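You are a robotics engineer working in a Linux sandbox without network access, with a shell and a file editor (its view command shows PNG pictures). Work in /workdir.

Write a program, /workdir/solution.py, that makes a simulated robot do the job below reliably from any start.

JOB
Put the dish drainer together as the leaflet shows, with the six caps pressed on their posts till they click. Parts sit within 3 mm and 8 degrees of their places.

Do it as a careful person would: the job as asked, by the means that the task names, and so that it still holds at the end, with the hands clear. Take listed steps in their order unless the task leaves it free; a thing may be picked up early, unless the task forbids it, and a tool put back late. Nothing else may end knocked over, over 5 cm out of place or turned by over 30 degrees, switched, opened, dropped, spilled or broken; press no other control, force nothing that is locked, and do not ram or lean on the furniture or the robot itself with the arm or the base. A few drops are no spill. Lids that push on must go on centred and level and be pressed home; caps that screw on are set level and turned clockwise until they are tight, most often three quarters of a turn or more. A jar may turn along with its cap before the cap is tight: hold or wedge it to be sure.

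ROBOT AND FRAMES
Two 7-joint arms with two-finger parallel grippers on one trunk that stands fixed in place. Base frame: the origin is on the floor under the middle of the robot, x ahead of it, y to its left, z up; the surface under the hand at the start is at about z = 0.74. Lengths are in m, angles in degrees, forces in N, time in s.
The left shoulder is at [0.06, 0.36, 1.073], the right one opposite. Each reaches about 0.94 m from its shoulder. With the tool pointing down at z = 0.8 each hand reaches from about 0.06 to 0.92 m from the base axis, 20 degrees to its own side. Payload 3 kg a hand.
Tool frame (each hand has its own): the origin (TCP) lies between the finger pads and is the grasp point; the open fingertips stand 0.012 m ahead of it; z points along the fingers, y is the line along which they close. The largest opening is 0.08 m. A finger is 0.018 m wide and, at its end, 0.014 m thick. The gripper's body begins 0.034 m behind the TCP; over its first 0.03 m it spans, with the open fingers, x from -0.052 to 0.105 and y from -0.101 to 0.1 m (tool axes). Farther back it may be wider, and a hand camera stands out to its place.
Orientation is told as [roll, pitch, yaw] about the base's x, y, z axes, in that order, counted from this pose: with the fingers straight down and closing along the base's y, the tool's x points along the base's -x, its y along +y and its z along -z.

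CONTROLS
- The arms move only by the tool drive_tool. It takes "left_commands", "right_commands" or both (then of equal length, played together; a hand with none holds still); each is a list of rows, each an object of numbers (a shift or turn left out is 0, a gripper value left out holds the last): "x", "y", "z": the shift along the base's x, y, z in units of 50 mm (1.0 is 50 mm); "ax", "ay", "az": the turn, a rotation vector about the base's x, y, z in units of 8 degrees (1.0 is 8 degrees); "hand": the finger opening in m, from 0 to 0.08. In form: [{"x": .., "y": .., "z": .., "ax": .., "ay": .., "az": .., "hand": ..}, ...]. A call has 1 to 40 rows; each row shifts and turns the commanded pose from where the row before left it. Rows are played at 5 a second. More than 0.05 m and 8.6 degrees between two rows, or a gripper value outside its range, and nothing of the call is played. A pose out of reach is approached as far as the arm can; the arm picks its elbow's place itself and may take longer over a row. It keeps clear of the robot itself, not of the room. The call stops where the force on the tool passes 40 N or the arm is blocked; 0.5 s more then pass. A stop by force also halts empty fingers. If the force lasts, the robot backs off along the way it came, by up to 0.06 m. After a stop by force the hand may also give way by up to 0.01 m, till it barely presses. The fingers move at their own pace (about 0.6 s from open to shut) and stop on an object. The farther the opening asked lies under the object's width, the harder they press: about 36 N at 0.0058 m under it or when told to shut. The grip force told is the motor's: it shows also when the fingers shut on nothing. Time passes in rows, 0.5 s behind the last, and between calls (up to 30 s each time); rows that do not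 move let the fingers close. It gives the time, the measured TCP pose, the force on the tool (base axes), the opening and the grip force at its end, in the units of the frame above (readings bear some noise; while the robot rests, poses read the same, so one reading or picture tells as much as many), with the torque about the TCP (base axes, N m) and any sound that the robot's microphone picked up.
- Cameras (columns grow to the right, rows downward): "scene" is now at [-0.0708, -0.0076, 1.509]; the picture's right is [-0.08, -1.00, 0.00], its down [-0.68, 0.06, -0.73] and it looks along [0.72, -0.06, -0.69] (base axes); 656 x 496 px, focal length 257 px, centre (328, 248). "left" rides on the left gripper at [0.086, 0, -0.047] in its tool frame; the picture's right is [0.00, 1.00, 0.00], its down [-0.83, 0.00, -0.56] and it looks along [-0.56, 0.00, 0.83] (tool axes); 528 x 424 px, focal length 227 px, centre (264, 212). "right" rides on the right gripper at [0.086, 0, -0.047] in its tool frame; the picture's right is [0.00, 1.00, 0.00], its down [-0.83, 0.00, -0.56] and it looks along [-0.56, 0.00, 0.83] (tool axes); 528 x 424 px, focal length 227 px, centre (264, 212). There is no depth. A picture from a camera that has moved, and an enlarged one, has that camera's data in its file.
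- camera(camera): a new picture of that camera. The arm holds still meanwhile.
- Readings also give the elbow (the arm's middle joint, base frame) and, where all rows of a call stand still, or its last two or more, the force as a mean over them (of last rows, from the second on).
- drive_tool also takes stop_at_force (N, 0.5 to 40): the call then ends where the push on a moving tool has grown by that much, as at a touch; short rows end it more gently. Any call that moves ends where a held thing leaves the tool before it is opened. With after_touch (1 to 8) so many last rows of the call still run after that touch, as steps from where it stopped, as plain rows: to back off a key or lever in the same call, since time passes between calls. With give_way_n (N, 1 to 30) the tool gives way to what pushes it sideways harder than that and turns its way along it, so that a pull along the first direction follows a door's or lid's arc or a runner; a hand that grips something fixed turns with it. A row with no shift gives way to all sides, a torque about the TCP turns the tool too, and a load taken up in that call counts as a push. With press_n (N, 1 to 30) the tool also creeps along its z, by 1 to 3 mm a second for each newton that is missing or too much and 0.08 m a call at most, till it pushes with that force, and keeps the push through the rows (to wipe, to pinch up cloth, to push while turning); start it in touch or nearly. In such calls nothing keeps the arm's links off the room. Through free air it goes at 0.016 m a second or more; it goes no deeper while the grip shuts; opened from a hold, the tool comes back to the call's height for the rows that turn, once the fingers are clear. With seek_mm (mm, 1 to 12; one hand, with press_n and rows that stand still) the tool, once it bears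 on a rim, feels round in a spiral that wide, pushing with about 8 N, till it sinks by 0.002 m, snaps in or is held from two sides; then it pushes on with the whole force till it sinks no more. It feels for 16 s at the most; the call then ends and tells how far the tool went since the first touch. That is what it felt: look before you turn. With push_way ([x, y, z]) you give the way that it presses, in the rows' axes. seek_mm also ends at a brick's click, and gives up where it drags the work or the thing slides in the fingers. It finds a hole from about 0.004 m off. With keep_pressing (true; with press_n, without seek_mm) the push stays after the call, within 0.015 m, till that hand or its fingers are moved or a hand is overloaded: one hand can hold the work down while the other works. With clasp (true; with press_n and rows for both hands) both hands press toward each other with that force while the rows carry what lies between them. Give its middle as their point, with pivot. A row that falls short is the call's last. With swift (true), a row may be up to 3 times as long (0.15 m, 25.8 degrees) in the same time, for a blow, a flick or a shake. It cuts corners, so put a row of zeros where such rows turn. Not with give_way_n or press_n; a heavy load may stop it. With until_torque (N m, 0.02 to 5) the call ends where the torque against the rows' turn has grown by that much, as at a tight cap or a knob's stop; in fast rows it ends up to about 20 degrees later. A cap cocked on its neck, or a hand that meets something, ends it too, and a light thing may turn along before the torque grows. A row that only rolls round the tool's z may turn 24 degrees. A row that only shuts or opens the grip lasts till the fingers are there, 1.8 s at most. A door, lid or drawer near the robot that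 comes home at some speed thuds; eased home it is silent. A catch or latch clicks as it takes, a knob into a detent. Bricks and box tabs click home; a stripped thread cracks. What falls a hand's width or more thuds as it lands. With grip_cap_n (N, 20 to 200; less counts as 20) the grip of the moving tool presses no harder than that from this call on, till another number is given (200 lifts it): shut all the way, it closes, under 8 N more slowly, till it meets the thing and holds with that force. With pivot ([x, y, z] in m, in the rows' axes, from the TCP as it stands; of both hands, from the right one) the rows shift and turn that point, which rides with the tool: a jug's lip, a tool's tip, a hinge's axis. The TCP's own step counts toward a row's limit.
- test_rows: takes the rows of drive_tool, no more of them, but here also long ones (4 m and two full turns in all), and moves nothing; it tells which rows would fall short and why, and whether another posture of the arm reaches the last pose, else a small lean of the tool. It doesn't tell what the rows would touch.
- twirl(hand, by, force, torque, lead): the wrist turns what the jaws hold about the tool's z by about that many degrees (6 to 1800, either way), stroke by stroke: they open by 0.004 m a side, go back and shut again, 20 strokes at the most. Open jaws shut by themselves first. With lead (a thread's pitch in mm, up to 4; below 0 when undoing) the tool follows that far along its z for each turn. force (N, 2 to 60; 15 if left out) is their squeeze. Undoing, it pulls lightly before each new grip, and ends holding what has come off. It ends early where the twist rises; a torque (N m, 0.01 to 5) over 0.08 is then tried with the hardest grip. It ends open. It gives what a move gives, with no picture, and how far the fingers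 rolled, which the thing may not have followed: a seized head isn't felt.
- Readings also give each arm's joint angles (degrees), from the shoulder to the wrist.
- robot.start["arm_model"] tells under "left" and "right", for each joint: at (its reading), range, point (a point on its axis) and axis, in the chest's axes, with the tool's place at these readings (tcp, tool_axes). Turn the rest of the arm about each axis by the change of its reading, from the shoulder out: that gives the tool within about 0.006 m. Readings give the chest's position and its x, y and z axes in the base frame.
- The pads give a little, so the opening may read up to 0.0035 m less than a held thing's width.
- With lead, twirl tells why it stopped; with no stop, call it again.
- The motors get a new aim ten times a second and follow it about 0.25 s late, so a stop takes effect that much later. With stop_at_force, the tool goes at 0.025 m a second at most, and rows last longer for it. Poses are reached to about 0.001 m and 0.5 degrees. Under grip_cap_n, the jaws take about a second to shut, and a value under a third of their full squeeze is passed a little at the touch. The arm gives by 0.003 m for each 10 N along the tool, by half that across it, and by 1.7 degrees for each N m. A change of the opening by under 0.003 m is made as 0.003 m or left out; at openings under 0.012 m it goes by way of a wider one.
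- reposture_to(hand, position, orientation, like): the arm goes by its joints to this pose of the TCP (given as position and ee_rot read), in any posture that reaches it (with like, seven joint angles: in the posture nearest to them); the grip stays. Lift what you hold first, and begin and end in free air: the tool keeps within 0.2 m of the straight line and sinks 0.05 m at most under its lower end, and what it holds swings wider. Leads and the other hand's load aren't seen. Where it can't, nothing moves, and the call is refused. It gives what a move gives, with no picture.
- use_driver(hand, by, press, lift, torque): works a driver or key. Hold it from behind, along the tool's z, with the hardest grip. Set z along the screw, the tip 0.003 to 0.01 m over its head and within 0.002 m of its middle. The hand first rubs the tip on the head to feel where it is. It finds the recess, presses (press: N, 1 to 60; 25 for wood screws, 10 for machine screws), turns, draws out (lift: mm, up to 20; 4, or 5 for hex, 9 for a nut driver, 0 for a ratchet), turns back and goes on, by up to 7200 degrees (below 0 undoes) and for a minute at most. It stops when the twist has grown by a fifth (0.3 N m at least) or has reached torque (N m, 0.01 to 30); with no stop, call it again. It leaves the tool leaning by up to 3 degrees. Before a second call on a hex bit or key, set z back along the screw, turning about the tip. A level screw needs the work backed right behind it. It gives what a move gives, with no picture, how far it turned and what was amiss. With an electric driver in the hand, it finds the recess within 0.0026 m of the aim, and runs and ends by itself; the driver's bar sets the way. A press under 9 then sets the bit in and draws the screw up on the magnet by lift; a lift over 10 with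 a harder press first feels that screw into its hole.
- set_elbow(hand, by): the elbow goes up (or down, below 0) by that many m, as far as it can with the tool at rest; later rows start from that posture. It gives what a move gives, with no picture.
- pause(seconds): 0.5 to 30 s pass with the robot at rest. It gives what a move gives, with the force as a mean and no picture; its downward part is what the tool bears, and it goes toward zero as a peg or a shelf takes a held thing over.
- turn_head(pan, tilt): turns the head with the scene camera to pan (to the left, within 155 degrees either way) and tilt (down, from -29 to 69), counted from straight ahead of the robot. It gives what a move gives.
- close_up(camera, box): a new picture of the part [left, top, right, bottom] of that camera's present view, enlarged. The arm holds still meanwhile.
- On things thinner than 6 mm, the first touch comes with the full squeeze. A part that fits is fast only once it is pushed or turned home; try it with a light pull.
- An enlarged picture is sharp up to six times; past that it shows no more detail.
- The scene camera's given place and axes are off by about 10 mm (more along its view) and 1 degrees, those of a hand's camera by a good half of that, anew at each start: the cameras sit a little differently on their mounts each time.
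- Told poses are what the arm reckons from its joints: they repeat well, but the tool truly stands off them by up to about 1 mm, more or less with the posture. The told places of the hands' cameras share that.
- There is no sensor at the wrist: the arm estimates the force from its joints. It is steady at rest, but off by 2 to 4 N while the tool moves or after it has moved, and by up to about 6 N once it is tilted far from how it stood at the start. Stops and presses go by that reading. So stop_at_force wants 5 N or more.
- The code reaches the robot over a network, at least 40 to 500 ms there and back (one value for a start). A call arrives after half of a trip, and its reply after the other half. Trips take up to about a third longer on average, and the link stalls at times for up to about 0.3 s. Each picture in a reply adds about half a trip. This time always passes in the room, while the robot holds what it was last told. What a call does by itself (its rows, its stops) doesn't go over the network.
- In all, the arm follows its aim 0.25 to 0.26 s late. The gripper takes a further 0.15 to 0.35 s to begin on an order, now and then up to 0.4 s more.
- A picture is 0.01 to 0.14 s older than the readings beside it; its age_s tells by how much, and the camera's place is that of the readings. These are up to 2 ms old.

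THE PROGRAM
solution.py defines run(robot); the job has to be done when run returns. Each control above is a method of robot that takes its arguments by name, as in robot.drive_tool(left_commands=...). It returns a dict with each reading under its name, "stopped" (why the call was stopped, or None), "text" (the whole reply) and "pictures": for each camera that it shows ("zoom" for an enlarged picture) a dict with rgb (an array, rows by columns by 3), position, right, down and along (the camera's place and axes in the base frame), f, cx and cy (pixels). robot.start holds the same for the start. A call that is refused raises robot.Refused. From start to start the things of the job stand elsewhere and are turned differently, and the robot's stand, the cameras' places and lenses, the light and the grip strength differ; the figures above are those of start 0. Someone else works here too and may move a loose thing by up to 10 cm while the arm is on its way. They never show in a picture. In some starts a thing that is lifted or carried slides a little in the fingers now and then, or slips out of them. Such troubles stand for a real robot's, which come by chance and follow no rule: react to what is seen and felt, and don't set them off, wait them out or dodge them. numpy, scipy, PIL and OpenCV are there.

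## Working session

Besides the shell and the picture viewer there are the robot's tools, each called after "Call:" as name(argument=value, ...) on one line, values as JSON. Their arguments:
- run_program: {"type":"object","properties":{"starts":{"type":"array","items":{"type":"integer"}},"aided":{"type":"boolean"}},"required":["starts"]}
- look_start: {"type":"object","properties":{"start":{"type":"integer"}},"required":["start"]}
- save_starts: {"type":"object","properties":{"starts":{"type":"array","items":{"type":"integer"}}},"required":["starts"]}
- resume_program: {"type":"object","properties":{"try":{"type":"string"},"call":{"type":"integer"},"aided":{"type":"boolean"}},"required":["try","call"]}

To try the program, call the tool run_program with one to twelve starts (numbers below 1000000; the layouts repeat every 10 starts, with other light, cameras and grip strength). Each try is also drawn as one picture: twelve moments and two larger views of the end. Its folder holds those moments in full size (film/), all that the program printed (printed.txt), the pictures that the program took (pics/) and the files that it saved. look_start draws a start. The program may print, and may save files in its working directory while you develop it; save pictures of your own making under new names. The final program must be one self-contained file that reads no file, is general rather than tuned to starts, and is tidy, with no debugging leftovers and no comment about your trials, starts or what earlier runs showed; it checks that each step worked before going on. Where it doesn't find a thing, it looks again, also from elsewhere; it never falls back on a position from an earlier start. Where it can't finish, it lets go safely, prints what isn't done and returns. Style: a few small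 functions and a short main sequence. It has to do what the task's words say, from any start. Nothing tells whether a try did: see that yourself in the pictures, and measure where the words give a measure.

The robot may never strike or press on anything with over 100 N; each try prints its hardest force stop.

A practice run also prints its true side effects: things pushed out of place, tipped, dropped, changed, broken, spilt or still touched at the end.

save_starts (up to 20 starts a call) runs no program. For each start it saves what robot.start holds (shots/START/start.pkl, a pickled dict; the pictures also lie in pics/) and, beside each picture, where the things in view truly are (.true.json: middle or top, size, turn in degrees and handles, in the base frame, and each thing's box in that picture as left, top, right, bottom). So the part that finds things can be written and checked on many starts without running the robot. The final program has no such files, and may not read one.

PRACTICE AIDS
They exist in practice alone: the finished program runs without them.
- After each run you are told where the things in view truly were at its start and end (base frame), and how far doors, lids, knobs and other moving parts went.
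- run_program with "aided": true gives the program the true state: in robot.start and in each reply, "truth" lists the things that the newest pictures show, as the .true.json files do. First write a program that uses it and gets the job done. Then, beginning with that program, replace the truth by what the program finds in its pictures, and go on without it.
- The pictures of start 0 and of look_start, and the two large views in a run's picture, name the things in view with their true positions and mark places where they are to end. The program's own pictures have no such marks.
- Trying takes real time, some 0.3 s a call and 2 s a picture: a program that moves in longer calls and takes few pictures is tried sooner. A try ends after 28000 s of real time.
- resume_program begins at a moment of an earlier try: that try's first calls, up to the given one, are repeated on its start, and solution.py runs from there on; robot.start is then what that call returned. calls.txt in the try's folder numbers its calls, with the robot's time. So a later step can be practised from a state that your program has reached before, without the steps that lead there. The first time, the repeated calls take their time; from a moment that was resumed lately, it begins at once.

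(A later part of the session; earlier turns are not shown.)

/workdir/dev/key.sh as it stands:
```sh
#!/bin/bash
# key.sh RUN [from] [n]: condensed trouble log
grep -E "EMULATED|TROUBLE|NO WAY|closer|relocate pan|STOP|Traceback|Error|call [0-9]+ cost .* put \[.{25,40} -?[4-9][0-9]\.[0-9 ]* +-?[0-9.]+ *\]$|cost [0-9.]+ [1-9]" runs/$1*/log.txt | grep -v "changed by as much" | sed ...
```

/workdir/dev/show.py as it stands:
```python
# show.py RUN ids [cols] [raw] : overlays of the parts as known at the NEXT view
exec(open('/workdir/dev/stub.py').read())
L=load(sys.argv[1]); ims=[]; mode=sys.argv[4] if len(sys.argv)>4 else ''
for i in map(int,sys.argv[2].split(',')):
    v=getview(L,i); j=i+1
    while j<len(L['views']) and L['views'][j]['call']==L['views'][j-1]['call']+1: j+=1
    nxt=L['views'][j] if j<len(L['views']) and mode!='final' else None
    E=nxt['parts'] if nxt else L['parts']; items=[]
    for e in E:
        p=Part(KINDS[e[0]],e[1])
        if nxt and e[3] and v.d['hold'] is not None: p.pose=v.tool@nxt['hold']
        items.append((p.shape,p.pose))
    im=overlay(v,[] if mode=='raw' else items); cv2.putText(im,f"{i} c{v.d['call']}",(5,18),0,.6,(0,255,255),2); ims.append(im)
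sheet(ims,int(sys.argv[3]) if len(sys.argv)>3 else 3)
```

```bash
cd /workdir && dev/key.sh 026_start46 1 50; grep -c . runs/026_start46/log.txt; grep TROUBLE runs/026_start46/log.txt | sed 's/call.*//' | sort | uniq -c
```

```text
 call 67 t 202 STOP the held thing left the tool; the commanded pose is now the measured one
 closer [31, 32, 33, 34] [690 301 745 0 0 168] 1.04
 call 114 t 317 STOP the held thing left the tool; the commanded pose is now the measured one
 closer [47, 48, 49, 50] [691 292 749 2 0 168] 1.03
T cup rail is not where it was call 162
 closer [64, 65, 66, 67] [667 318 745 -0 -0 -0] 1.12
 call 209 t 586 STOP the held thing left the tool; the commanded pose is now the measured one
 closer [80, 81, 82, 83] [689 -84 749 0 -0 -2] 0.95
T fingers missed the cap call 257
 closer [96, 97, 98, 99] [688 -96 748 -0 0 90] 0.81
T fingers missed the cap call 283
 closer [106, 107, 108, 109] [688 -100 748 -0 -0 -15] 0.81
T fingers missed the cap call 309
 closer [116, 117, 118, 119] [688 -99 748 0 -0 -116] 0.8
T fingers missed the cap call 335
 closer [126, 127, 128, 129] [689 -99 748 0 0 -176] 0.79
T fingers missed the cap call 361
 closer [136, 137, 138, 139] [689 -96 749 -0 -0 -26] 0.8
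T fingers missed the cap call 387
 closer [146, 147, 148, 149] [690 -95 748 -0 0 89] 0.79
T fingers missed the cap call 413
 closer [156, 157, 158, 159] [689 -100 749 0 0 89] 0.79
T fingers missed the cap call 439
 closer [166, 167, 168, 169] [689 -99 749 0 1 89] 0.79
T fingers missed the cap call 465
 closer [176, 177, 178, 179] [690 -98 749 0 -0 -178] 0.79
T fingers missed the cap call 491
 closer [186, 187, 188, 189] [690 -97 749 -0 1 87] 0.79
T fingers missed the cap call 517
 closer [196, 197, 198, 199] [690 -96 749 0 0 91] 0.79
T fingers missed the cap call 543
 closer [206, 207, 208, 209] [690 -100 749 -0 -0 -16] 0.8
T fingers missed the cap call 569
 closer [216, 217, 218, 219] [690 -99 748 -0 -0 2] 0.78
T fingers missed the cap call 595
 closer [226, 227, 228, 229] [691 -98 749 -0 -0 -17] 0.8
T fingers missed the cap call 621
 closer [236, 237, 238, 239] [690 -98 749 1 -0 -173] 0.8
T fingers missed the cap call 647
 closer [246, 247, 248, 249] [692 -95 748 -0 0 -177] 0.82
T fingers missed the cap call 673
 closer [256, 257, 258, 259] [691 -99 749 -0 -0 -15] 0.8
T fingers missed the cap call 699
 closer [266, 267, 268, 269] [691 -99 749 1 -0 -176] 0.8
T fingers missed the cap call 725
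 closer [276, 277, 278, 279] [692 -97 748 0 -0 0] 0.81
T fingers missed the cap call 751
 closer [286, 287, 288, 289] [692 -96 749 -0 -0 -32] 0.8
T fingers missed the cap call 777
 closer [296, 297, 298, 299] [691 -101 748 -0 -0 -6] 0.8
1232
      1 TROUBLE the cap is not where it was 
      1 TROUBLE the cup rail is not where it was 
    125 TROUBLE the fingers missed the cap 
      2 TROUBLE the hoop does not go in 
      2 TROUBLE the left arm did not get where it was sent 
      3 TROUBLE the right arm did not get where it was sent 
```

```bash
cd /workdir && grep -n -B2 -A2 TROUBLE runs/026_start40/log.txt | cut -c1-200 | sed -n '7,40p'; echo; grep -n -B2 -A1 TROUBLE runs/026_start41/log.txt | cut -c1-200 | sed -n '6,20p'; echo; sed -n '/call 209/,/call 283/p' runs/026_start46/log.txt | cut -c1-200 | grep -v "press\|pan \|seat\|correct\|short"; echo; tail -12 runs/026_start45/log.txt | cut -c1-200 | head -10; python3 dev/show.py 026_start46 94,95,96,104,105,107 3
```

```text
125:TROUBLE the right arm did not get where it was sent call 238
126:TROUBLE the right arm did not get where it was sent call 239
127:TROUBLE the right arm did not get where it was sent call 240
128:TROUBLE the right arm did not get where it was sent call 241
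129:TROUBLE the right arm did not get where it was sent call 242
130-  relocate cap [77, 78, 79, 80] [ 884.22 -360.37  746.15   -0.      0.    120.  ] [ 818.15 -336.31  745.39    1.06   -1.61  -19.6 ] 0.92
131-  closer [81, 82, 83, 84] [ 818.43 -336.47  745.34    0.35   -0.38  -16.66] 0.99

49-  relocate cap [52, 53, 54, 55] [ 842.04 -353.6   746.17    0.     -0.     -0.  ] [ 841.6  -353.31  745.63   -0.85   -0.87   -1.17] 0.96
50:TROUBLE the right arm did not get where it was sent call 156
51-  relocate cap [59, 60, 61, 62] [ 841.6  -353.31  745.63   -0.85   -0.87   -1.17] [ 841.52 -353.15  745.66   -0.49   -0.31   14.6 ] 0.97

   call 209 t 586.2 STOP stopped in row 15 (right hand): the held thing left the tool; the commanded pose is now the measured one
TROUBLE the right arm did not get where it was sent call 209
  relocate cap [76, 77, 78, 79] [694.58 -53.34 755.     0.38   0.22  28.52] [689.6  -84.69 749.14  -0.02  -1.17 -19.8 ] 0.91
  closer [80, 81, 82, 83] [689.51 -84.23 749.37   0.1   -0.47  -2.47] 0.95
cap right call 229 cost 7.8 0.0 [ 754.14 -301.27  763.07    0.    -18.    -75.  ] 0.032 0 put [727.63 129.74 804.86  -0.   -18.    74.46]
  follow [84] [ 0.46 -0.09  0.19  0.   -0.   -0.  ] 0.81
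  grasp 85 [ 1.27  0.15 -1.35  0.1   0.12  0.02] 0.78
  width 0.0167
  way 6.1 0.0 0.0 [728.06 131.31 803.97  -0.   -18.12  74.46]
  hold [ 0.23  0.04  0.    0.04  0.   -0.01] 0.82 loose [-0.11 -0.02  0.1  -0.02  0.16  0.01] 0.82
   call 244 SOUND snap
  inspect [88, 89] [-0.1   0.07  0.05 -0.38  0.05 -0.  ] 0.93 [-0.11  0.02  0.08 -0.44  0.05  0.  ] 0.91
cap right call 251 cost 23.1 0.0 [ 688.7  -100.24  764.35   -0.1     0.47  177.53] 0.057999999999999996 0.016 put [650.06 130.47 803.96  -0.    -0.    89.39]
  follow [90] [ 0.02  0.27 -0.23 -0.3  -0.25  0.07] 0.72
  grasp 91 [ -0.36 -16.45  -0.33  -0.31  -0.11  -0.93] 0.46
  width 0.019
TROUBLE the fingers missed the cap call 257
  relocate cap [92, 93, 94, 95] [688.19 -99.27 755.    -0.3    0.2  178.2 ] [688.28 -97.46 748.49  -2.13  -1.32 -24.48] 0.75
  closer [96, 97, 98, 99] [688.24 -96.64 748.96  -0.14   0.1   90.57] 0.81
cap right call 277 cost 20.6 0.0 [ 688.28 -104.62  763.97   -0.1    -0.14    0.57] 0.041999999999999996 -0.008 put [650.06 130.47 803.96  -0.    -0.    89.39]
  follow [100] [ 0.38  0.05  0.56 -0.45 -0.04 -0.03] 0.82
  grasp 101 [ 0.24  8.56 -0.01 -0.05  0.34  0.14] 0.56
  width 0.0194
TROUBLE the fingers missed the cap call 283
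cap right call 2097 cost 7.3 0.0 [695.65 -99.93 763.96  -0.28  -0.09   3.31] 0.032 0 put [725.88 -76.35 803.96  -0.    -0.    89.39]
  follow [800] [ 0.47  0.25  0.18 -0.06 -0.17  0.02] 0.74
  grasp 801 [-0.42  0.25 -0.14 -0.03  0.14  0.01] 0.38
  width 0.0194
TROUBLE the fingers missed the cap call 2103
  relocate cap [802, 803, 804, 805] [ 696.5  -100.86  755.     -0.1    -0.16    2.7 ] [696.42 -99.43 748.56  -2.04  -0.79 -16.52] 0.76
  closer [806, 807, 808, 809] [ 696.39  -98.48  749.03   -0.05    0.3  -177.26] 0.81
cap right call 2123 cost 9.3 0.0 [696.31 -98.5  764.03   0.05  -0.3    2.74] 0.032 0 put [725.88 -76.35 803.96  -0.    -0.    89.39]
  follow [810] [ 0.45  0.11  0.12 -0.15 -0.12 -0.02] 0.8
  grasp 811 [ 0.17 -0.22 -0.54  0.25  0.2   0.24] 0.46
  width 0.0194
TROUBLE the fingers missed the cap call 2129
  relocate cap [812, 813, 814, 815] [697.04 -99.16 755.     0.1   -0.2    2.3 ] [696.83 -98.05 748.7   -2.94  -0.     2.59] 0.74
  closer [816, 817, 818, 819] [ 696.74  -97.2   749.01    0.19    0.16 -176.11] 0.81
cap right call 2149 cost 22.8 0.0 [696.69 -97.15 764.01  -0.19  -0.16   3.89] 0.032 0 put [725.88 -76.35 803.96  -0.    -0.    89.39]
  follow [820] [ 0.8   0.08  0.1  -0.02 -0.18  0.01] 0.82
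  grasp 821 [-0.02 -0.44  0.09  0.06  0.24  0.07] 0.5
  width 0.0194
TROUBLE the fingers missed the cap call 2155
  relocate cap [822, 823, 824, 825] [697.49 -98.01 755.    -0.1   -0.16   3.3 ] [697.44 -96.26 748.5   -2.61  -0.21  -2.43] 0.74
  closer [826, 827, 828, 829] [ 697.44  -95.7   748.88    0.67    0.1  -177.74] 0.81
cap right call 2175 cost 13.5 0.0 [ 697.72 -103.52  763.97   -0.67   -0.1     2.26] 0.041999999999999996 -0.008 put [725.88 -76.35 803.96  -0.    -0.    89.39]
  follow [830] [ 0.06  0.18  0.89 -0.15 -0.11  0.02] 0.8
  grasp 831 [-0.79  7.77  0.34 -0.33  0.35 -0.15] 0.66
  width 0.019
TROUBLE the fingers missed the cap call 2181
  relocate cap [832, 833, 834, 835] [ 697.56 -101.31  755.     -0.3    -0.04    1.7 ] [697.53 -99.27 748.54  -0.9    1.51  87.09] 0.76
  closer [836, 837, 838, 839] [697.18 -98.66 749.16  -0.18  -0.09   0.67] 0.83
cap right call 2201 cost 8.2 0.0 [697.15 -98.61 764.16  -0.18  -0.09   0.67] 0.032 0 put [647.88 -75.52 803.96  -0.    -0.    89.39]
  follow [840] [ 0.59  0.07 -0.18 -0.03 -0.23  0.02] 0.8
  grasp 841 [ 0.46  0.7  -1.25 -0.22 -0.06 -0.16] 0.21
  width 0.019
TROUBLE the fingers missed the cap call 2207
  relocate cap [842, 843, 844, 845] [ 697.38 -100.24  755.     -0.1    -0.26    1.1 ] [697.38 -98.91 748.76  -2.61   0.77   9.79] 0.77
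  closer [846, 847, 848, 849] [697.48 -97.97 749.12   0.21  -0.2    1.01] 0.81
cap right call 2227 cost 10.7 0.0 [697.43 -98.02 764.12   0.21  -0.2    1.01] 0.032 0 put [647.88 -75.52 803.96  -0.    -0.    89.39]
  follow [850] [ 0.14  0.13 -0.04 -0.05 -0.14 -0.01] 0.76
  grasp 851 [ 0.51 -0.04 -0.95  0.15  0.29  0.11] 0.25
  width 0.019
TROUBLE the fingers missed the cap call 2233
  relocate cap [852, 853, 854, 855] [697.18 -98.3  755.     0.2   -0.1    1.3 ] [697.38 -97.62 748.58  -3.1   -0.68 -16.54] 0.74
  closer [856, 857, 858, 859] [697.25 -96.58 748.86  -0.03  -0.14 -17.33] 0.82
cap right call 2253 cost 20.5 0.0 [ 696.89 -104.55  763.87   -0.07   -0.13   -2.33] 0.041999999999999996 -0.008 put [647.88 -75.52 803.96  -0.    -0.    89.39]
  follow [860] [ 0.53 -0.02  0.04 -0.14 -0.17  0.  ] 0.78
  grasp 861 [ 0.83  8.19 -0.61  0.39 -0.01  0.13] 0.4
  width 0.0194
TROUBLE the fingers missed the cap call 2259
  relocate cap [862, 863, 864, 865] [ 696.12 -103.19  755.      0.     -0.21   -1.8 ] [ 695.83 -101.79  748.83   -3.27   -1.22  -28.27] 0.76
  closer [866, 867, 868, 869] [ 695.77 -100.84  749.03   -0.13   -0.06  -16.22] 0.81
cap right call 2279 cost 6.2 0.0 [ 695.76 -100.8   764.03   -0.14   -0.03   -1.22] 0.032 0 put [647.88 -75.52 803.96  -0.    -0.    89.39]
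  follow [870] [ 0.79  0.42 -0.11  0.   -0.24  0.02] 0.82
  grasp 871 [ 0.45 -0.3  -0.94 -0.24 -0.1   0.08] 0.09
  width 0.0194
TROUBLE the fingers missed the cap call 2285
  relocate cap [872, 873, 874, 875] [ 695.91 -101.21  755.     -0.2    -0.4    -0.6 ] [696.16 -99.82 748.64  -2.25  -1.28 -24.42] 0.76
  closer [876, 877, 878, 879] [ 696.12  -99.43  749.35    0.78    0.36 -174.84] 0.81
cap right call 2305 cost 8.4 0.0 [696.01 -99.23 764.35  -0.78  -0.36   5.16] 0.032 0 put [647.88 -75.52 803.96  -0.    -0.    89.39]
  follow [880] [ 0.3   0.34  0.09  0.11 -0.1   0.05] 0.78
  grasp 881 [ 0.26 -0.01  0.62 -0.18  0.18 -0.15] 0.5
  width 0.0197
TROUBLE the fingers missed the cap call 2311
  relocate cap [882, 883, 884, 885] [ 697.01 -100.03  755.     -0.4    -0.22    4.3 ] [696.37 -97.02 748.77   3.37  -0.05 179.72] 0.77
  closer [886, 887, 888, 889] [ 696.51  -96.08  749.13    0.15    0.26 -178.18] 0.85
cap right call 2331 cost 16.1 0.0 [ 696.69 -104.04  764.15   -0.15   -0.26    1.82] 0.041999999999999996 -0.008 put [647.88 -75.52 803.96  -0.    -0.    89.39]
  follow [890] [ 0.67  0.23  0.   -0.01 -0.1   0.01] 0.8
  grasp 891 [ 0.56  7.56 -0.56 -0.02  0.54  0.11] 0.54
  width 0.019
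TROUBLE the fingers missed the cap call 2337
  relocate cap [892, 893, 894, 895] [ 696.11 -102.84  755.      0.1     0.04    1.4 ] [ 696.33 -101.69  748.56   -3.08    0.47    8.61] 0.76
  closer [896, 897, 898, 899] [ 696.12 -100.73  749.15    0.09   -0.09    1.25] 0.81
cap right call 2357 cost 6.1 0.0 [ 696.1  -100.75  764.15    0.09   -0.09    1.25] 0.032 0 put [647.88 -75.52 803.96  -0.    -0.    89.39]
  follow [900] [ 0.47  0.23  0.08 -0.12 -0.16 -0.  ] 0.78
  grasp 901 [ 0.04  0.37 -0.12  0.09  0.07  0.11] 0.29
  width 0.019
TROUBLE the fingers missed the cap call 2363
  relocate cap [902, 903, 904, 905] [ 696.51 -101.74  755.      0.1    -0.13    1.1 ] [ 696.48 -100.81  748.58   -3.48   -1.16  -26.63] 0.74
  closer [906, 907, 908, 909] [696.48 -99.79 749.32  -0.47  -0.04  87.58] 0.81
cap right call 2383 cost 7.1 0.0 [696.36 -99.8  764.32   0.04  -0.47  -2.42] 0.032 0 put [647.88 -75.52 803.96  -0.    -0.    89.39]
  follow [910] [ 0.67  0.22 -0.39 -0.01 -0.01  0.01] 0.84
  grasp 911 [ 1.2   0.66 -0.27 -0.15 -0.02 -0.22] 0.11
  width 0.0197
TROUBLE the fingers missed the cap call 2389
  relocate cap [912, 913, 914, 915] [ 696.19 -100.83  755.      0.     -0.51   -2.1 ] [696.07 -99.46 748.71   2.77  -0.23 178.27] 0.76
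  closer [916, 917, 918, 919] [695.97 -98.61 748.97  -0.08   0.23   9.75] 0.8
cap right call 2409 cost 9.7 0.0 [696.03 -98.58 763.97  -0.14   0.2   -5.25] 0.032 0 put [647.88 -75.52 803.96  -0.    -0.    89.39]
  follow [920] [ 0.89  0.18 -0.1  -0.05 -0.36  0.03] 0.78
  grasp 921 [-0.06  0.25 -0.15  0.11 -0.26 -0.28] 0.01
  width 0.0201
TROUBLE the fingers missed the cap call 2415
  relocate cap [922, 923, 924, 925] [697.08 -99.8  755.     0.    -0.36  -4.6 ] [696.13 -98.12 748.43  -3.21  -1.16 -19.21] 0.74
  closer [926, 927, 928, 929] [695.97 -97.29 749.12  -0.22  -0.04   2.42] 0.81
cap right call 2435 cost 20.1 0.0 [695.96 -97.23 764.12  -0.22  -0.04   2.42] 0.032 0 put [647.88 -75.52 803.96  -0.    -0.    89.39]
  follow [930] [ 0.09  0.36  0.15  0.   -0.28  0.03] 0.8
  grasp 931 [ 0.05 -0.07 -0.14 -0.02  0.1  -0.07] 0.3
  width 0.019
TROUBLE the fingers missed the cap call 2441
  relocate cap [932, 933, 934, 935] [696.28 -97.98 755.    -0.1   -0.2    1.8 ] [697.25 -96.86 748.31  -3.04  -0.19   1.67] 0.74
  closer [936, 937, 938, 939] [697.12 -96.   749.09  -0.68  -0.92  -1.55] 0.81
cap right call 2461 cost 13.6 0.0 [ 696.67 -103.82  764.18   -0.68   -0.92   -1.55] 0.041999999999999996 -0.008 put [647.88 -75.52 803.96  -0.    -0.    89.39]
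  follow [940] [ 0.28  0.15  0.24  0.04  0.23 -0.04] 0.78
  grasp 941 [ 0.13  7.99 -0.21  0.04  0.27  0.33] 0.42
  width 0.0194
TROUBLE the fingers missed the cap call 2467
  relocate cap [942, 943, 944, 945] [ 696.42 -102.54  755.     -0.5    -0.23   -1.3 ] [ 696.21 -100.11  748.46   -2.58    0.06   11.99] 0.77
  closer [946, 947, 948, 949] [696.   -99.52 749.23   0.18   0.24 140.37] 0.82
cap right call 2487 cost 8.1 0.0 [695.98 -99.44 764.23  -0.3   -0.04   5.37] 0.032 0 put [647.88 -75.52 803.96  -0.    -0.    89.39]
  follow [950] [ 0.5   0.58  0.21 -0.14 -0.28  0.04] 0.82
  grasp 951 [ 0.49  0.15  0.39 -0.52  0.23 -0.08] 0.51
  width 0.0197
TROUBLE the fingers missed the cap call 2493
  relocate cap [952, 953, 954, 955] [ 697.22 -100.85  755.     -0.4    -0.07    4.6 ] [697.31 -99.09 748.36  -3.1   -1.24 -26.41] 0.75
  closer [956, 957, 958, 959] [697.1  -98.12 749.24  -0.21  -0.31  90.19] 0.8
cap right call 2513 cost 8.5 0.0 [697.04 -98.2  764.24   0.31  -0.21   0.18] 0.032 0 put [647.88 -75.52 803.96  -0.    -0.    89.39]
  follow [960] [ 0.66  0.06 -0.32 -0.23 -0.12 -0.03] 0.82
  grasp 961 [ 0.93  0.63 -1.23  0.18 -0.03 -0.03] 0.22
  width 0.019
TROUBLE the fingers missed the cap call 2519
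  relocate cap [962, 963, 964, 965] [697.08 -99.28 755.     0.3   -0.23   0.6 ] [696.68 -98.14 748.73  -2.74  -1.07 -26.63] 0.76
  closer [966, 967, 968, 969] [696.61 -97.33 749.12   0.07  -0.21 -13.86] 0.8
cap right call 2539 cost 17.3 0.0 [696.55 -97.34 764.12   0.02  -0.23   1.14] 0.032 0 put [647.88 -75.52 803.96  -0.    -0.    89.39]
  follow [970] [ 0.63  0.16  0.28 -0.   -0.18  0.01] 0.82
  grasp 971 [ 0.13  0.1  -0.25  0.21 -0.13 -0.06] 0.25
  width 0.019
TROUBLE the fingers missed the cap call 2545
  relocate cap [972, 973, 974, 975] [697.3  -98.25 755.     0.1   -0.33   1.2 ] [697.1  -96.8  748.29  -2.17  -1.29 -19.07] 0.76
  closer [976, 977, 978, 979] [696.88 -96.   748.93   0.15  -0.09 -17.4 ] 0.81
cap right call 2565 cost 16.0 0.0 [ 696.51 -104.02  763.91    0.12   -0.12   -2.4 ] 0.041999999999999996 -0.008 put [647.88 -75.52 803.96  -0.    -0.    89.39]
  follow [980] [ 0.1   0.06  0.43  0.02 -0.12  0.01] 0.76
  grasp 981 [-0.11  8.1  -0.53  0.68  0.08  0.17] 0.43
  width 0.0194
TROUBLE the fingers missed the cap call 2571
  relocate cap [982, 983, 984, 985] [ 696.43 -102.55  755.      0.5    -0.12   -1.7 ] [ 695.41 -101.18  748.52   -2.71    1.05    0.94] 0.76
  closer [986, 987, 988, 989] [ 695.79 -100.57  748.94   -0.36   -0.31  -15.26] 0.8
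cap right call 2591 cost 6.3 0.0 [ 695.73 -100.45  763.94   -0.43   -0.21   -0.26] 0.032 0 put [647.88 -75.52 803.96  -0.    -0.    89.39]
  follow [990] [ 0.45  0.27  0.06  0.06 -0.03  0.01] 0.82
  grasp 991 [ 0.21 -0.47 -0.7   0.34  0.04 -0.21] 0.15
  width 0.0194
TROUBLE the fingers missed the cap call 2597
  relocate cap [992, 993, 994, 995] [ 696.19 -100.84  755.      0.     -0.17    0.  ] [695.81 -99.77 748.39  -3.01   1.96  13.86] 0.75
  closer [996, 997, 998, 999] [696.   -98.88 749.11   0.04  -0.21 -16.77] 0.81
cap right call 2617 cost 7.9 0.0 [695.94 -98.88 764.11  -0.01  -0.22  -1.77] 0.032 0 put [647.88 -75.52 803.96  -0.    -0.    89.39]
  follow [1000] [ 0.83 -0.03 -0.23 -0.06 -0.12  0.  ] 0.8
  grasp 1001 [ 0.34 -0.29 -0.3  -0.08 -0.16 -0.05] 0.12
  width 0.0194
TROUBLE the fingers missed the cap call 2623
  relocate cap [1002, 1003, 1004, 1005] [696.61 -99.66 755.    -0.1   -0.36  -1.1 ] [ 695.74  -98.42  748.67    2.81   -0.27 -178.3 ] 0.76
  closer [1006, 1007, 1008, 1009] [695.71 -97.45 748.98  -0.29   0.11 -14.77] 0.81
cap right call 2643 cost 15.4 0.0 [695.75 -97.38 763.98  -0.26   0.18   0.23] 0.032 0 put [647.88 -75.52 803.96  -0.    -0.    89.39]
  follow [1010] [ 0.6   0.01  0.12 -0.05 -0.2   0.03] 0.82
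  grasp 1011 [-0.    0.03 -0.5  -0.26 -0.06 -0.09] 0.18
  width 0.019
TROUBLE the fingers missed the cap call 2649
  relocate cap [1012, 1013, 1014, 1015] [696.04 -98.26 755.    -0.3   -0.06   0.6 ] [695.97 -97.18 748.46  -3.72  -1.28 -27.07] 0.75
  closer [1016, 1017, 1018, 1019] [696.04 -96.14 749.12  -0.16  -0.11  15.33] 0.8
cap right call 2669 cost 15.1 0.0 [ 696.04 -104.11  764.14   -0.13   -0.15    0.33] 0.041999999999999996 -0.008 put [647.88 -75.52 803.96  -0.    -0.    89.39]
  follow [1020] [ 0.23  0.01  0.29 -0.19 -0.19  0.  ] 0.76
  grasp 1021 [-0.26  8.4  -0.12  0.22  0.15  0.16] 0.71
  width 0.019
TROUBLE the fingers missed the cap call 2675
  relocate cap [1022, 1023, 1024, 1025] [ 695.3  -102.18  755.     -0.2    -0.05    0.6 ] [ 695.57 -101.69  748.57   -3.17   -0.39   -1.12] 0.76
  closer [1026, 1027, 1028, 1029] [ 695.26 -100.61  749.     -0.3    -0.12   91.9 ] 0.8
cap right call 2695 cost 6.2 0.0 [ 695.19 -100.64  764.      0.12   -0.3     1.9 ] 0.032 0 put [647.88 -75.52 803.96  -0.    -0.    89.39]
  follow [1030] [ 0.63  0.06  0.22 -0.07 -0.02 -0.01] 0.8
  grasp 1031 [-0.46  0.64  0.17 -0.18  0.19  0.18] 0.36
  width 0.019
TROUBLE the fingers missed the cap call 2701
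  relocate cap [1032, 1033, 1034, 1035] [ 696.07 -101.79  755.     -0.1    -0.11    1.5 ] [ 696.   -100.46  748.61   -0.54    2.37   92.17] 0.76
  closer [1036, 1037, 1038, 1039] [695.7  -99.77 749.06  -0.2   -0.1   11.24] 0.8
cap right call 2721 cost 7.4 0.0 [695.66 -99.73 764.06  -0.17  -0.15  -3.76] 0.032 0 put [647.88 -75.52 803.96  -0.    -0.    89.39]
  follow [1040] [ 0.81  0.18 -0.25  0.07 -0.26  0.02] 0.82
  grasp 1041 [-0.74 -0.49 -0.34 -0.06  0.03 -0.04] 0.01
  width 0.0197
TROUBLE the fingers missed the cap call 2727
  relocate cap [1042, 1043, 1044, 1045] [ 697.13 -100.55  755.     -0.1    -0.57   -3.2 ] [ 695.66  -98.6   748.55    1.93    0.17 -179.99] 0.76
  closer [1046, 1047, 1048, 1049] [695.52 -97.82 749.23  -0.52  -0.53  90.91] 0.81
cap right call 2747 cost 10.4 0.0 [695.39 -97.96 764.23   0.53  -0.52   0.91] 0.032 0 put [647.88 -75.52 803.96  -0.    -0.    89.39]
  follow [1050] [ 0.4   0.14  0.32 -0.23  0.13 -0.01] 0.76
  grasp 1051 [-0.41 -0.36  0.37  0.45  0.25  0.21] 0.29
  width 0.019
TROUBLE the fingers missed the cap call 2753
  relocate cap [1052, 1053, 1054, 1055] [696.31 -98.26 755.     0.3   -0.15   1.  ] [695.87 -97.48 748.73  -3.11  -1.23 -18.69] 0.76
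  closer [1056, 1057, 1058, 1059] [695.71 -96.61 749.26  -0.07   0.12  88.84] 0.8
cap right call 2773 cost 19.0 0.0 [ 695.53 -104.58  764.28   -0.12   -0.07   -1.16] 0.041999999999999996 -0.008 put [647.88 -75.52 803.96  -0.    -0.    89.39]
  follow [1060] [ 0.66  0.2   0.05 -0.07 -0.15  0.01] 0.76
  grasp 1061 [0.15 7.68 0.2  0.17 0.01 0.17] 0.54
  width 0.019
TROUBLE the fingers missed the cap call 2779
  relocate cap [1062, 1063, 1064, 1065] [ 695.51 -103.5   755.      0.1    -0.09   -0.6 ] [ 694.91 -101.7   748.48    2.3     0.09 -177.88] 0.75
  closer [1066, 1067, 1068, 1069] [ 694.96 -101.    748.91   -0.24    0.08   90.58] 0.81
cap right call 2799 cost 5.8 0.0 [ 694.9  -100.98  763.91   -0.08   -0.24    0.58] 0.032 0 put [647.88 -75.52 803.96  -0.    -0.    89.39]
  follow [1070] [ 0.56  0.12 -0.08 -0.01 -0.12  0.01] 0.78
  grasp 1071 [ 0.26 -0.16 -0.39  0.24  0.1   0.28] 0.24
  width 0.019
TROUBLE the fingers missed the cap call 2805
  relocate cap [1072, 1073, 1074, 1075] [ 695.34 -101.29  755.      0.1    -0.19    0.7 ] [ 695.07 -100.44  748.66    3.08   -0.19  178.68] 0.75
  closer [1076, 1077, 1078, 1079] [ 695.26  -99.85  748.79    0.34    0.2  -179.94] 0.8
cap right call 2825 cost 7.0 0.0 [695.21 -99.76 763.79  -0.34  -0.2    0.06] 0.032 0 put [647.88 -75.52 803.96  -0.    -0.    89.39]
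  follow [1080] [ 0.28  0.59 -0.05  0.12 -0.13  0.03] 0.8
  grasp 1081 [ 0.63 -0.14 -1.11 -0.23 -0.08 -0.05] 0.2
  width 0.019
TROUBLE the fingers missed the cap call 2831

  grasp 172 [ 0.58 -0.36 -0.68 -0.05  0.19 -0.03] 0.72
  width 0.0027
  way 1.4 0.0 0.004 [635.03 -34.12 830.08  -0.     6.81 -90.11]
  pan 173 [ 0.51 -0.72  0.17 -0.   -0.    0.17] 0.24
  hold [ 0.23 -0.12  0.   -0.27  0.17 -0.39] 0.74 loose [ 0.52 -0.06 -0.41  0.19 -0.1   0.23] 0.73
  seat [173, 174] [-0.03 -0.25  0.    0.   -0.   -0.01] 0.04
  correct [ 0.76 -1.55  0.14 -0.26  0.09  0.09]
  short -0.9 [-0.12 -0.31]  [-0.1, -0.2, 0.9]
  pan 175 [ 0.12  0.2   0.15 -0.    0.   -0.16] 0.27
  inspect [175, 176] [ 0.22  0.41 -0.04  0.45 -0.2   0.35] 0.64 [ 0.26  0.35 -0.04  0.41 -0.2   0.45] 0.65
```

View /workdir/pics/t.png

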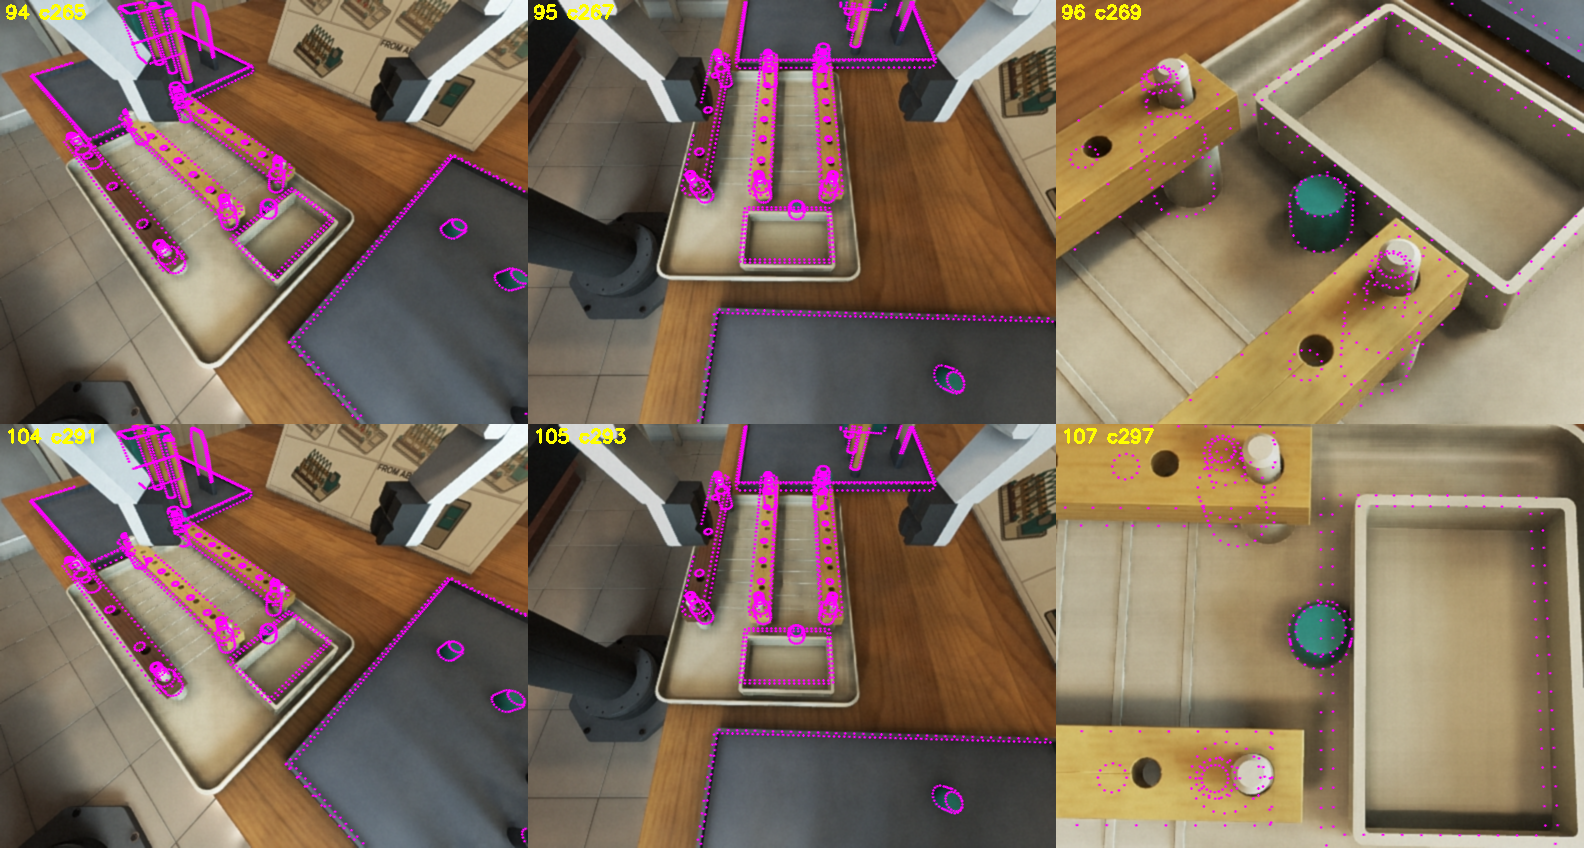

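```bash
cd /workdir
grep -A3 "^divider" runs/026_start45/log.txt | cut -c1-160; python3 dev/show.py 026_start45 128,133,134,135,136,20 3
```

```text
(no output)
```

View /workdir/pics/t.png

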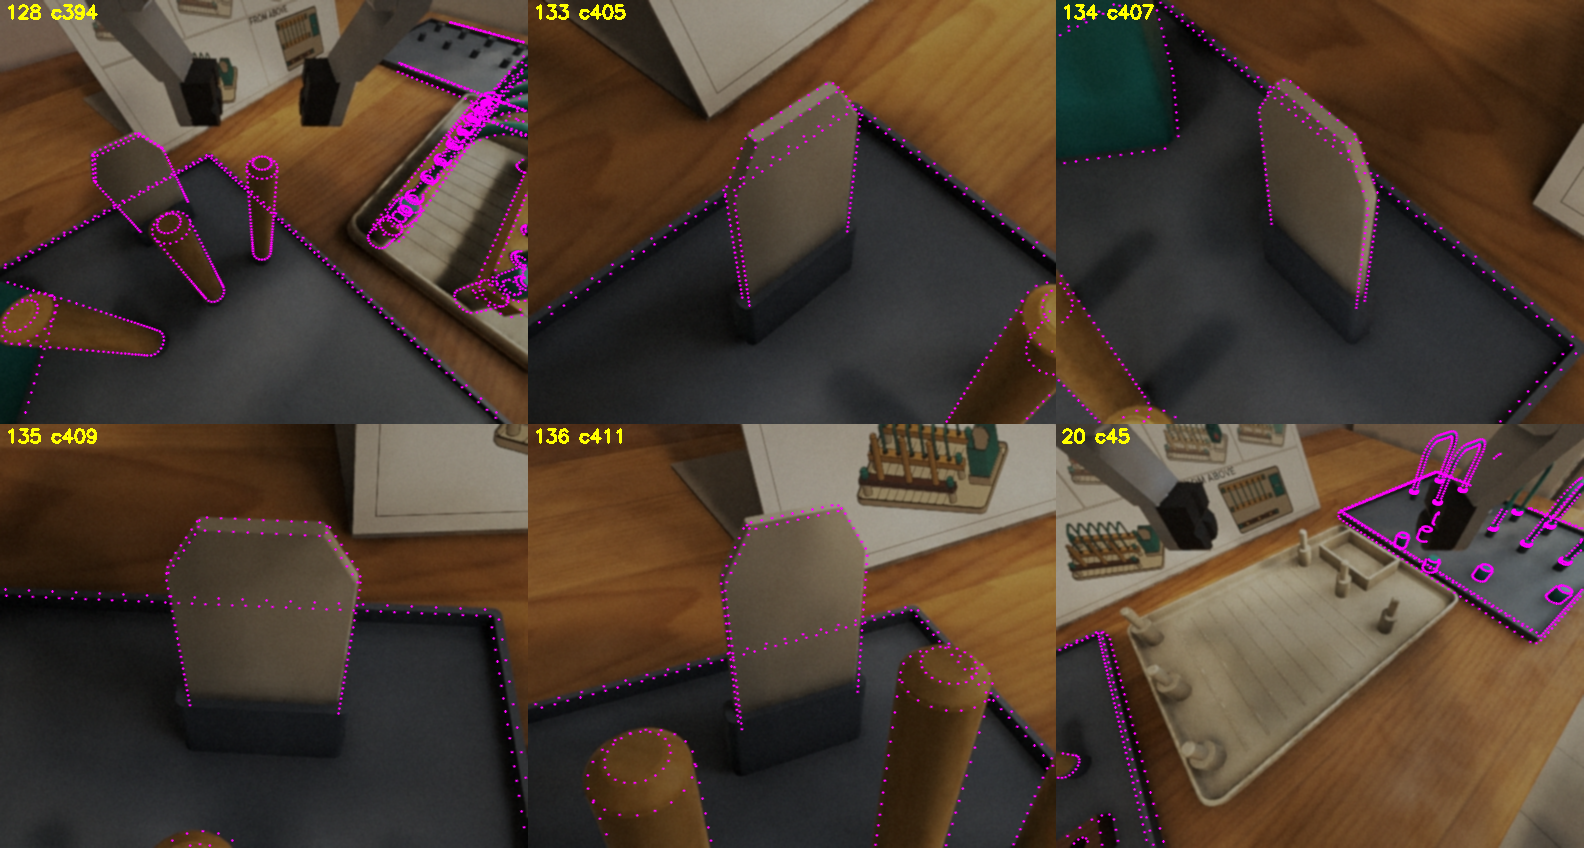

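```bash
cd /workdir; ls; wc -l src/*.py; ls runs | tail -20; cat dev/build.sh
```

```text
__pycache__
dev
pics
runs
shots
solution.py
src
src_022
src_026
start0
  424 src/a_shapes.py
  188 src/b_vision.py
  152 src/c_arm.py
  211 src/d_find.py
  305 src/e_plan.py
   83 src/f_survey.py
  365 src/g_handle.py
   83 src/z_run.py
 1811 total
023_start34
023_start35
023_start36
023_start37
023_start38
023_start39
024_start31
025_start31
026_start40
026_start41
026_start42
026_start43
026_start44
026_start45
026_start46
026_start47
026_start48
026_start49
026_start51
026_start57
#!/bin/bash
# build.sh [hookfile...] : concatenates src into solution.py, optionally with dev hooks
cd /workdir
cat src/[a-z]_*.py > solution.py
for h in "$@"; do cat dev/$h.py >> solution.py; done
python3 -m py_compile solution.py && wc -l solution.py
```

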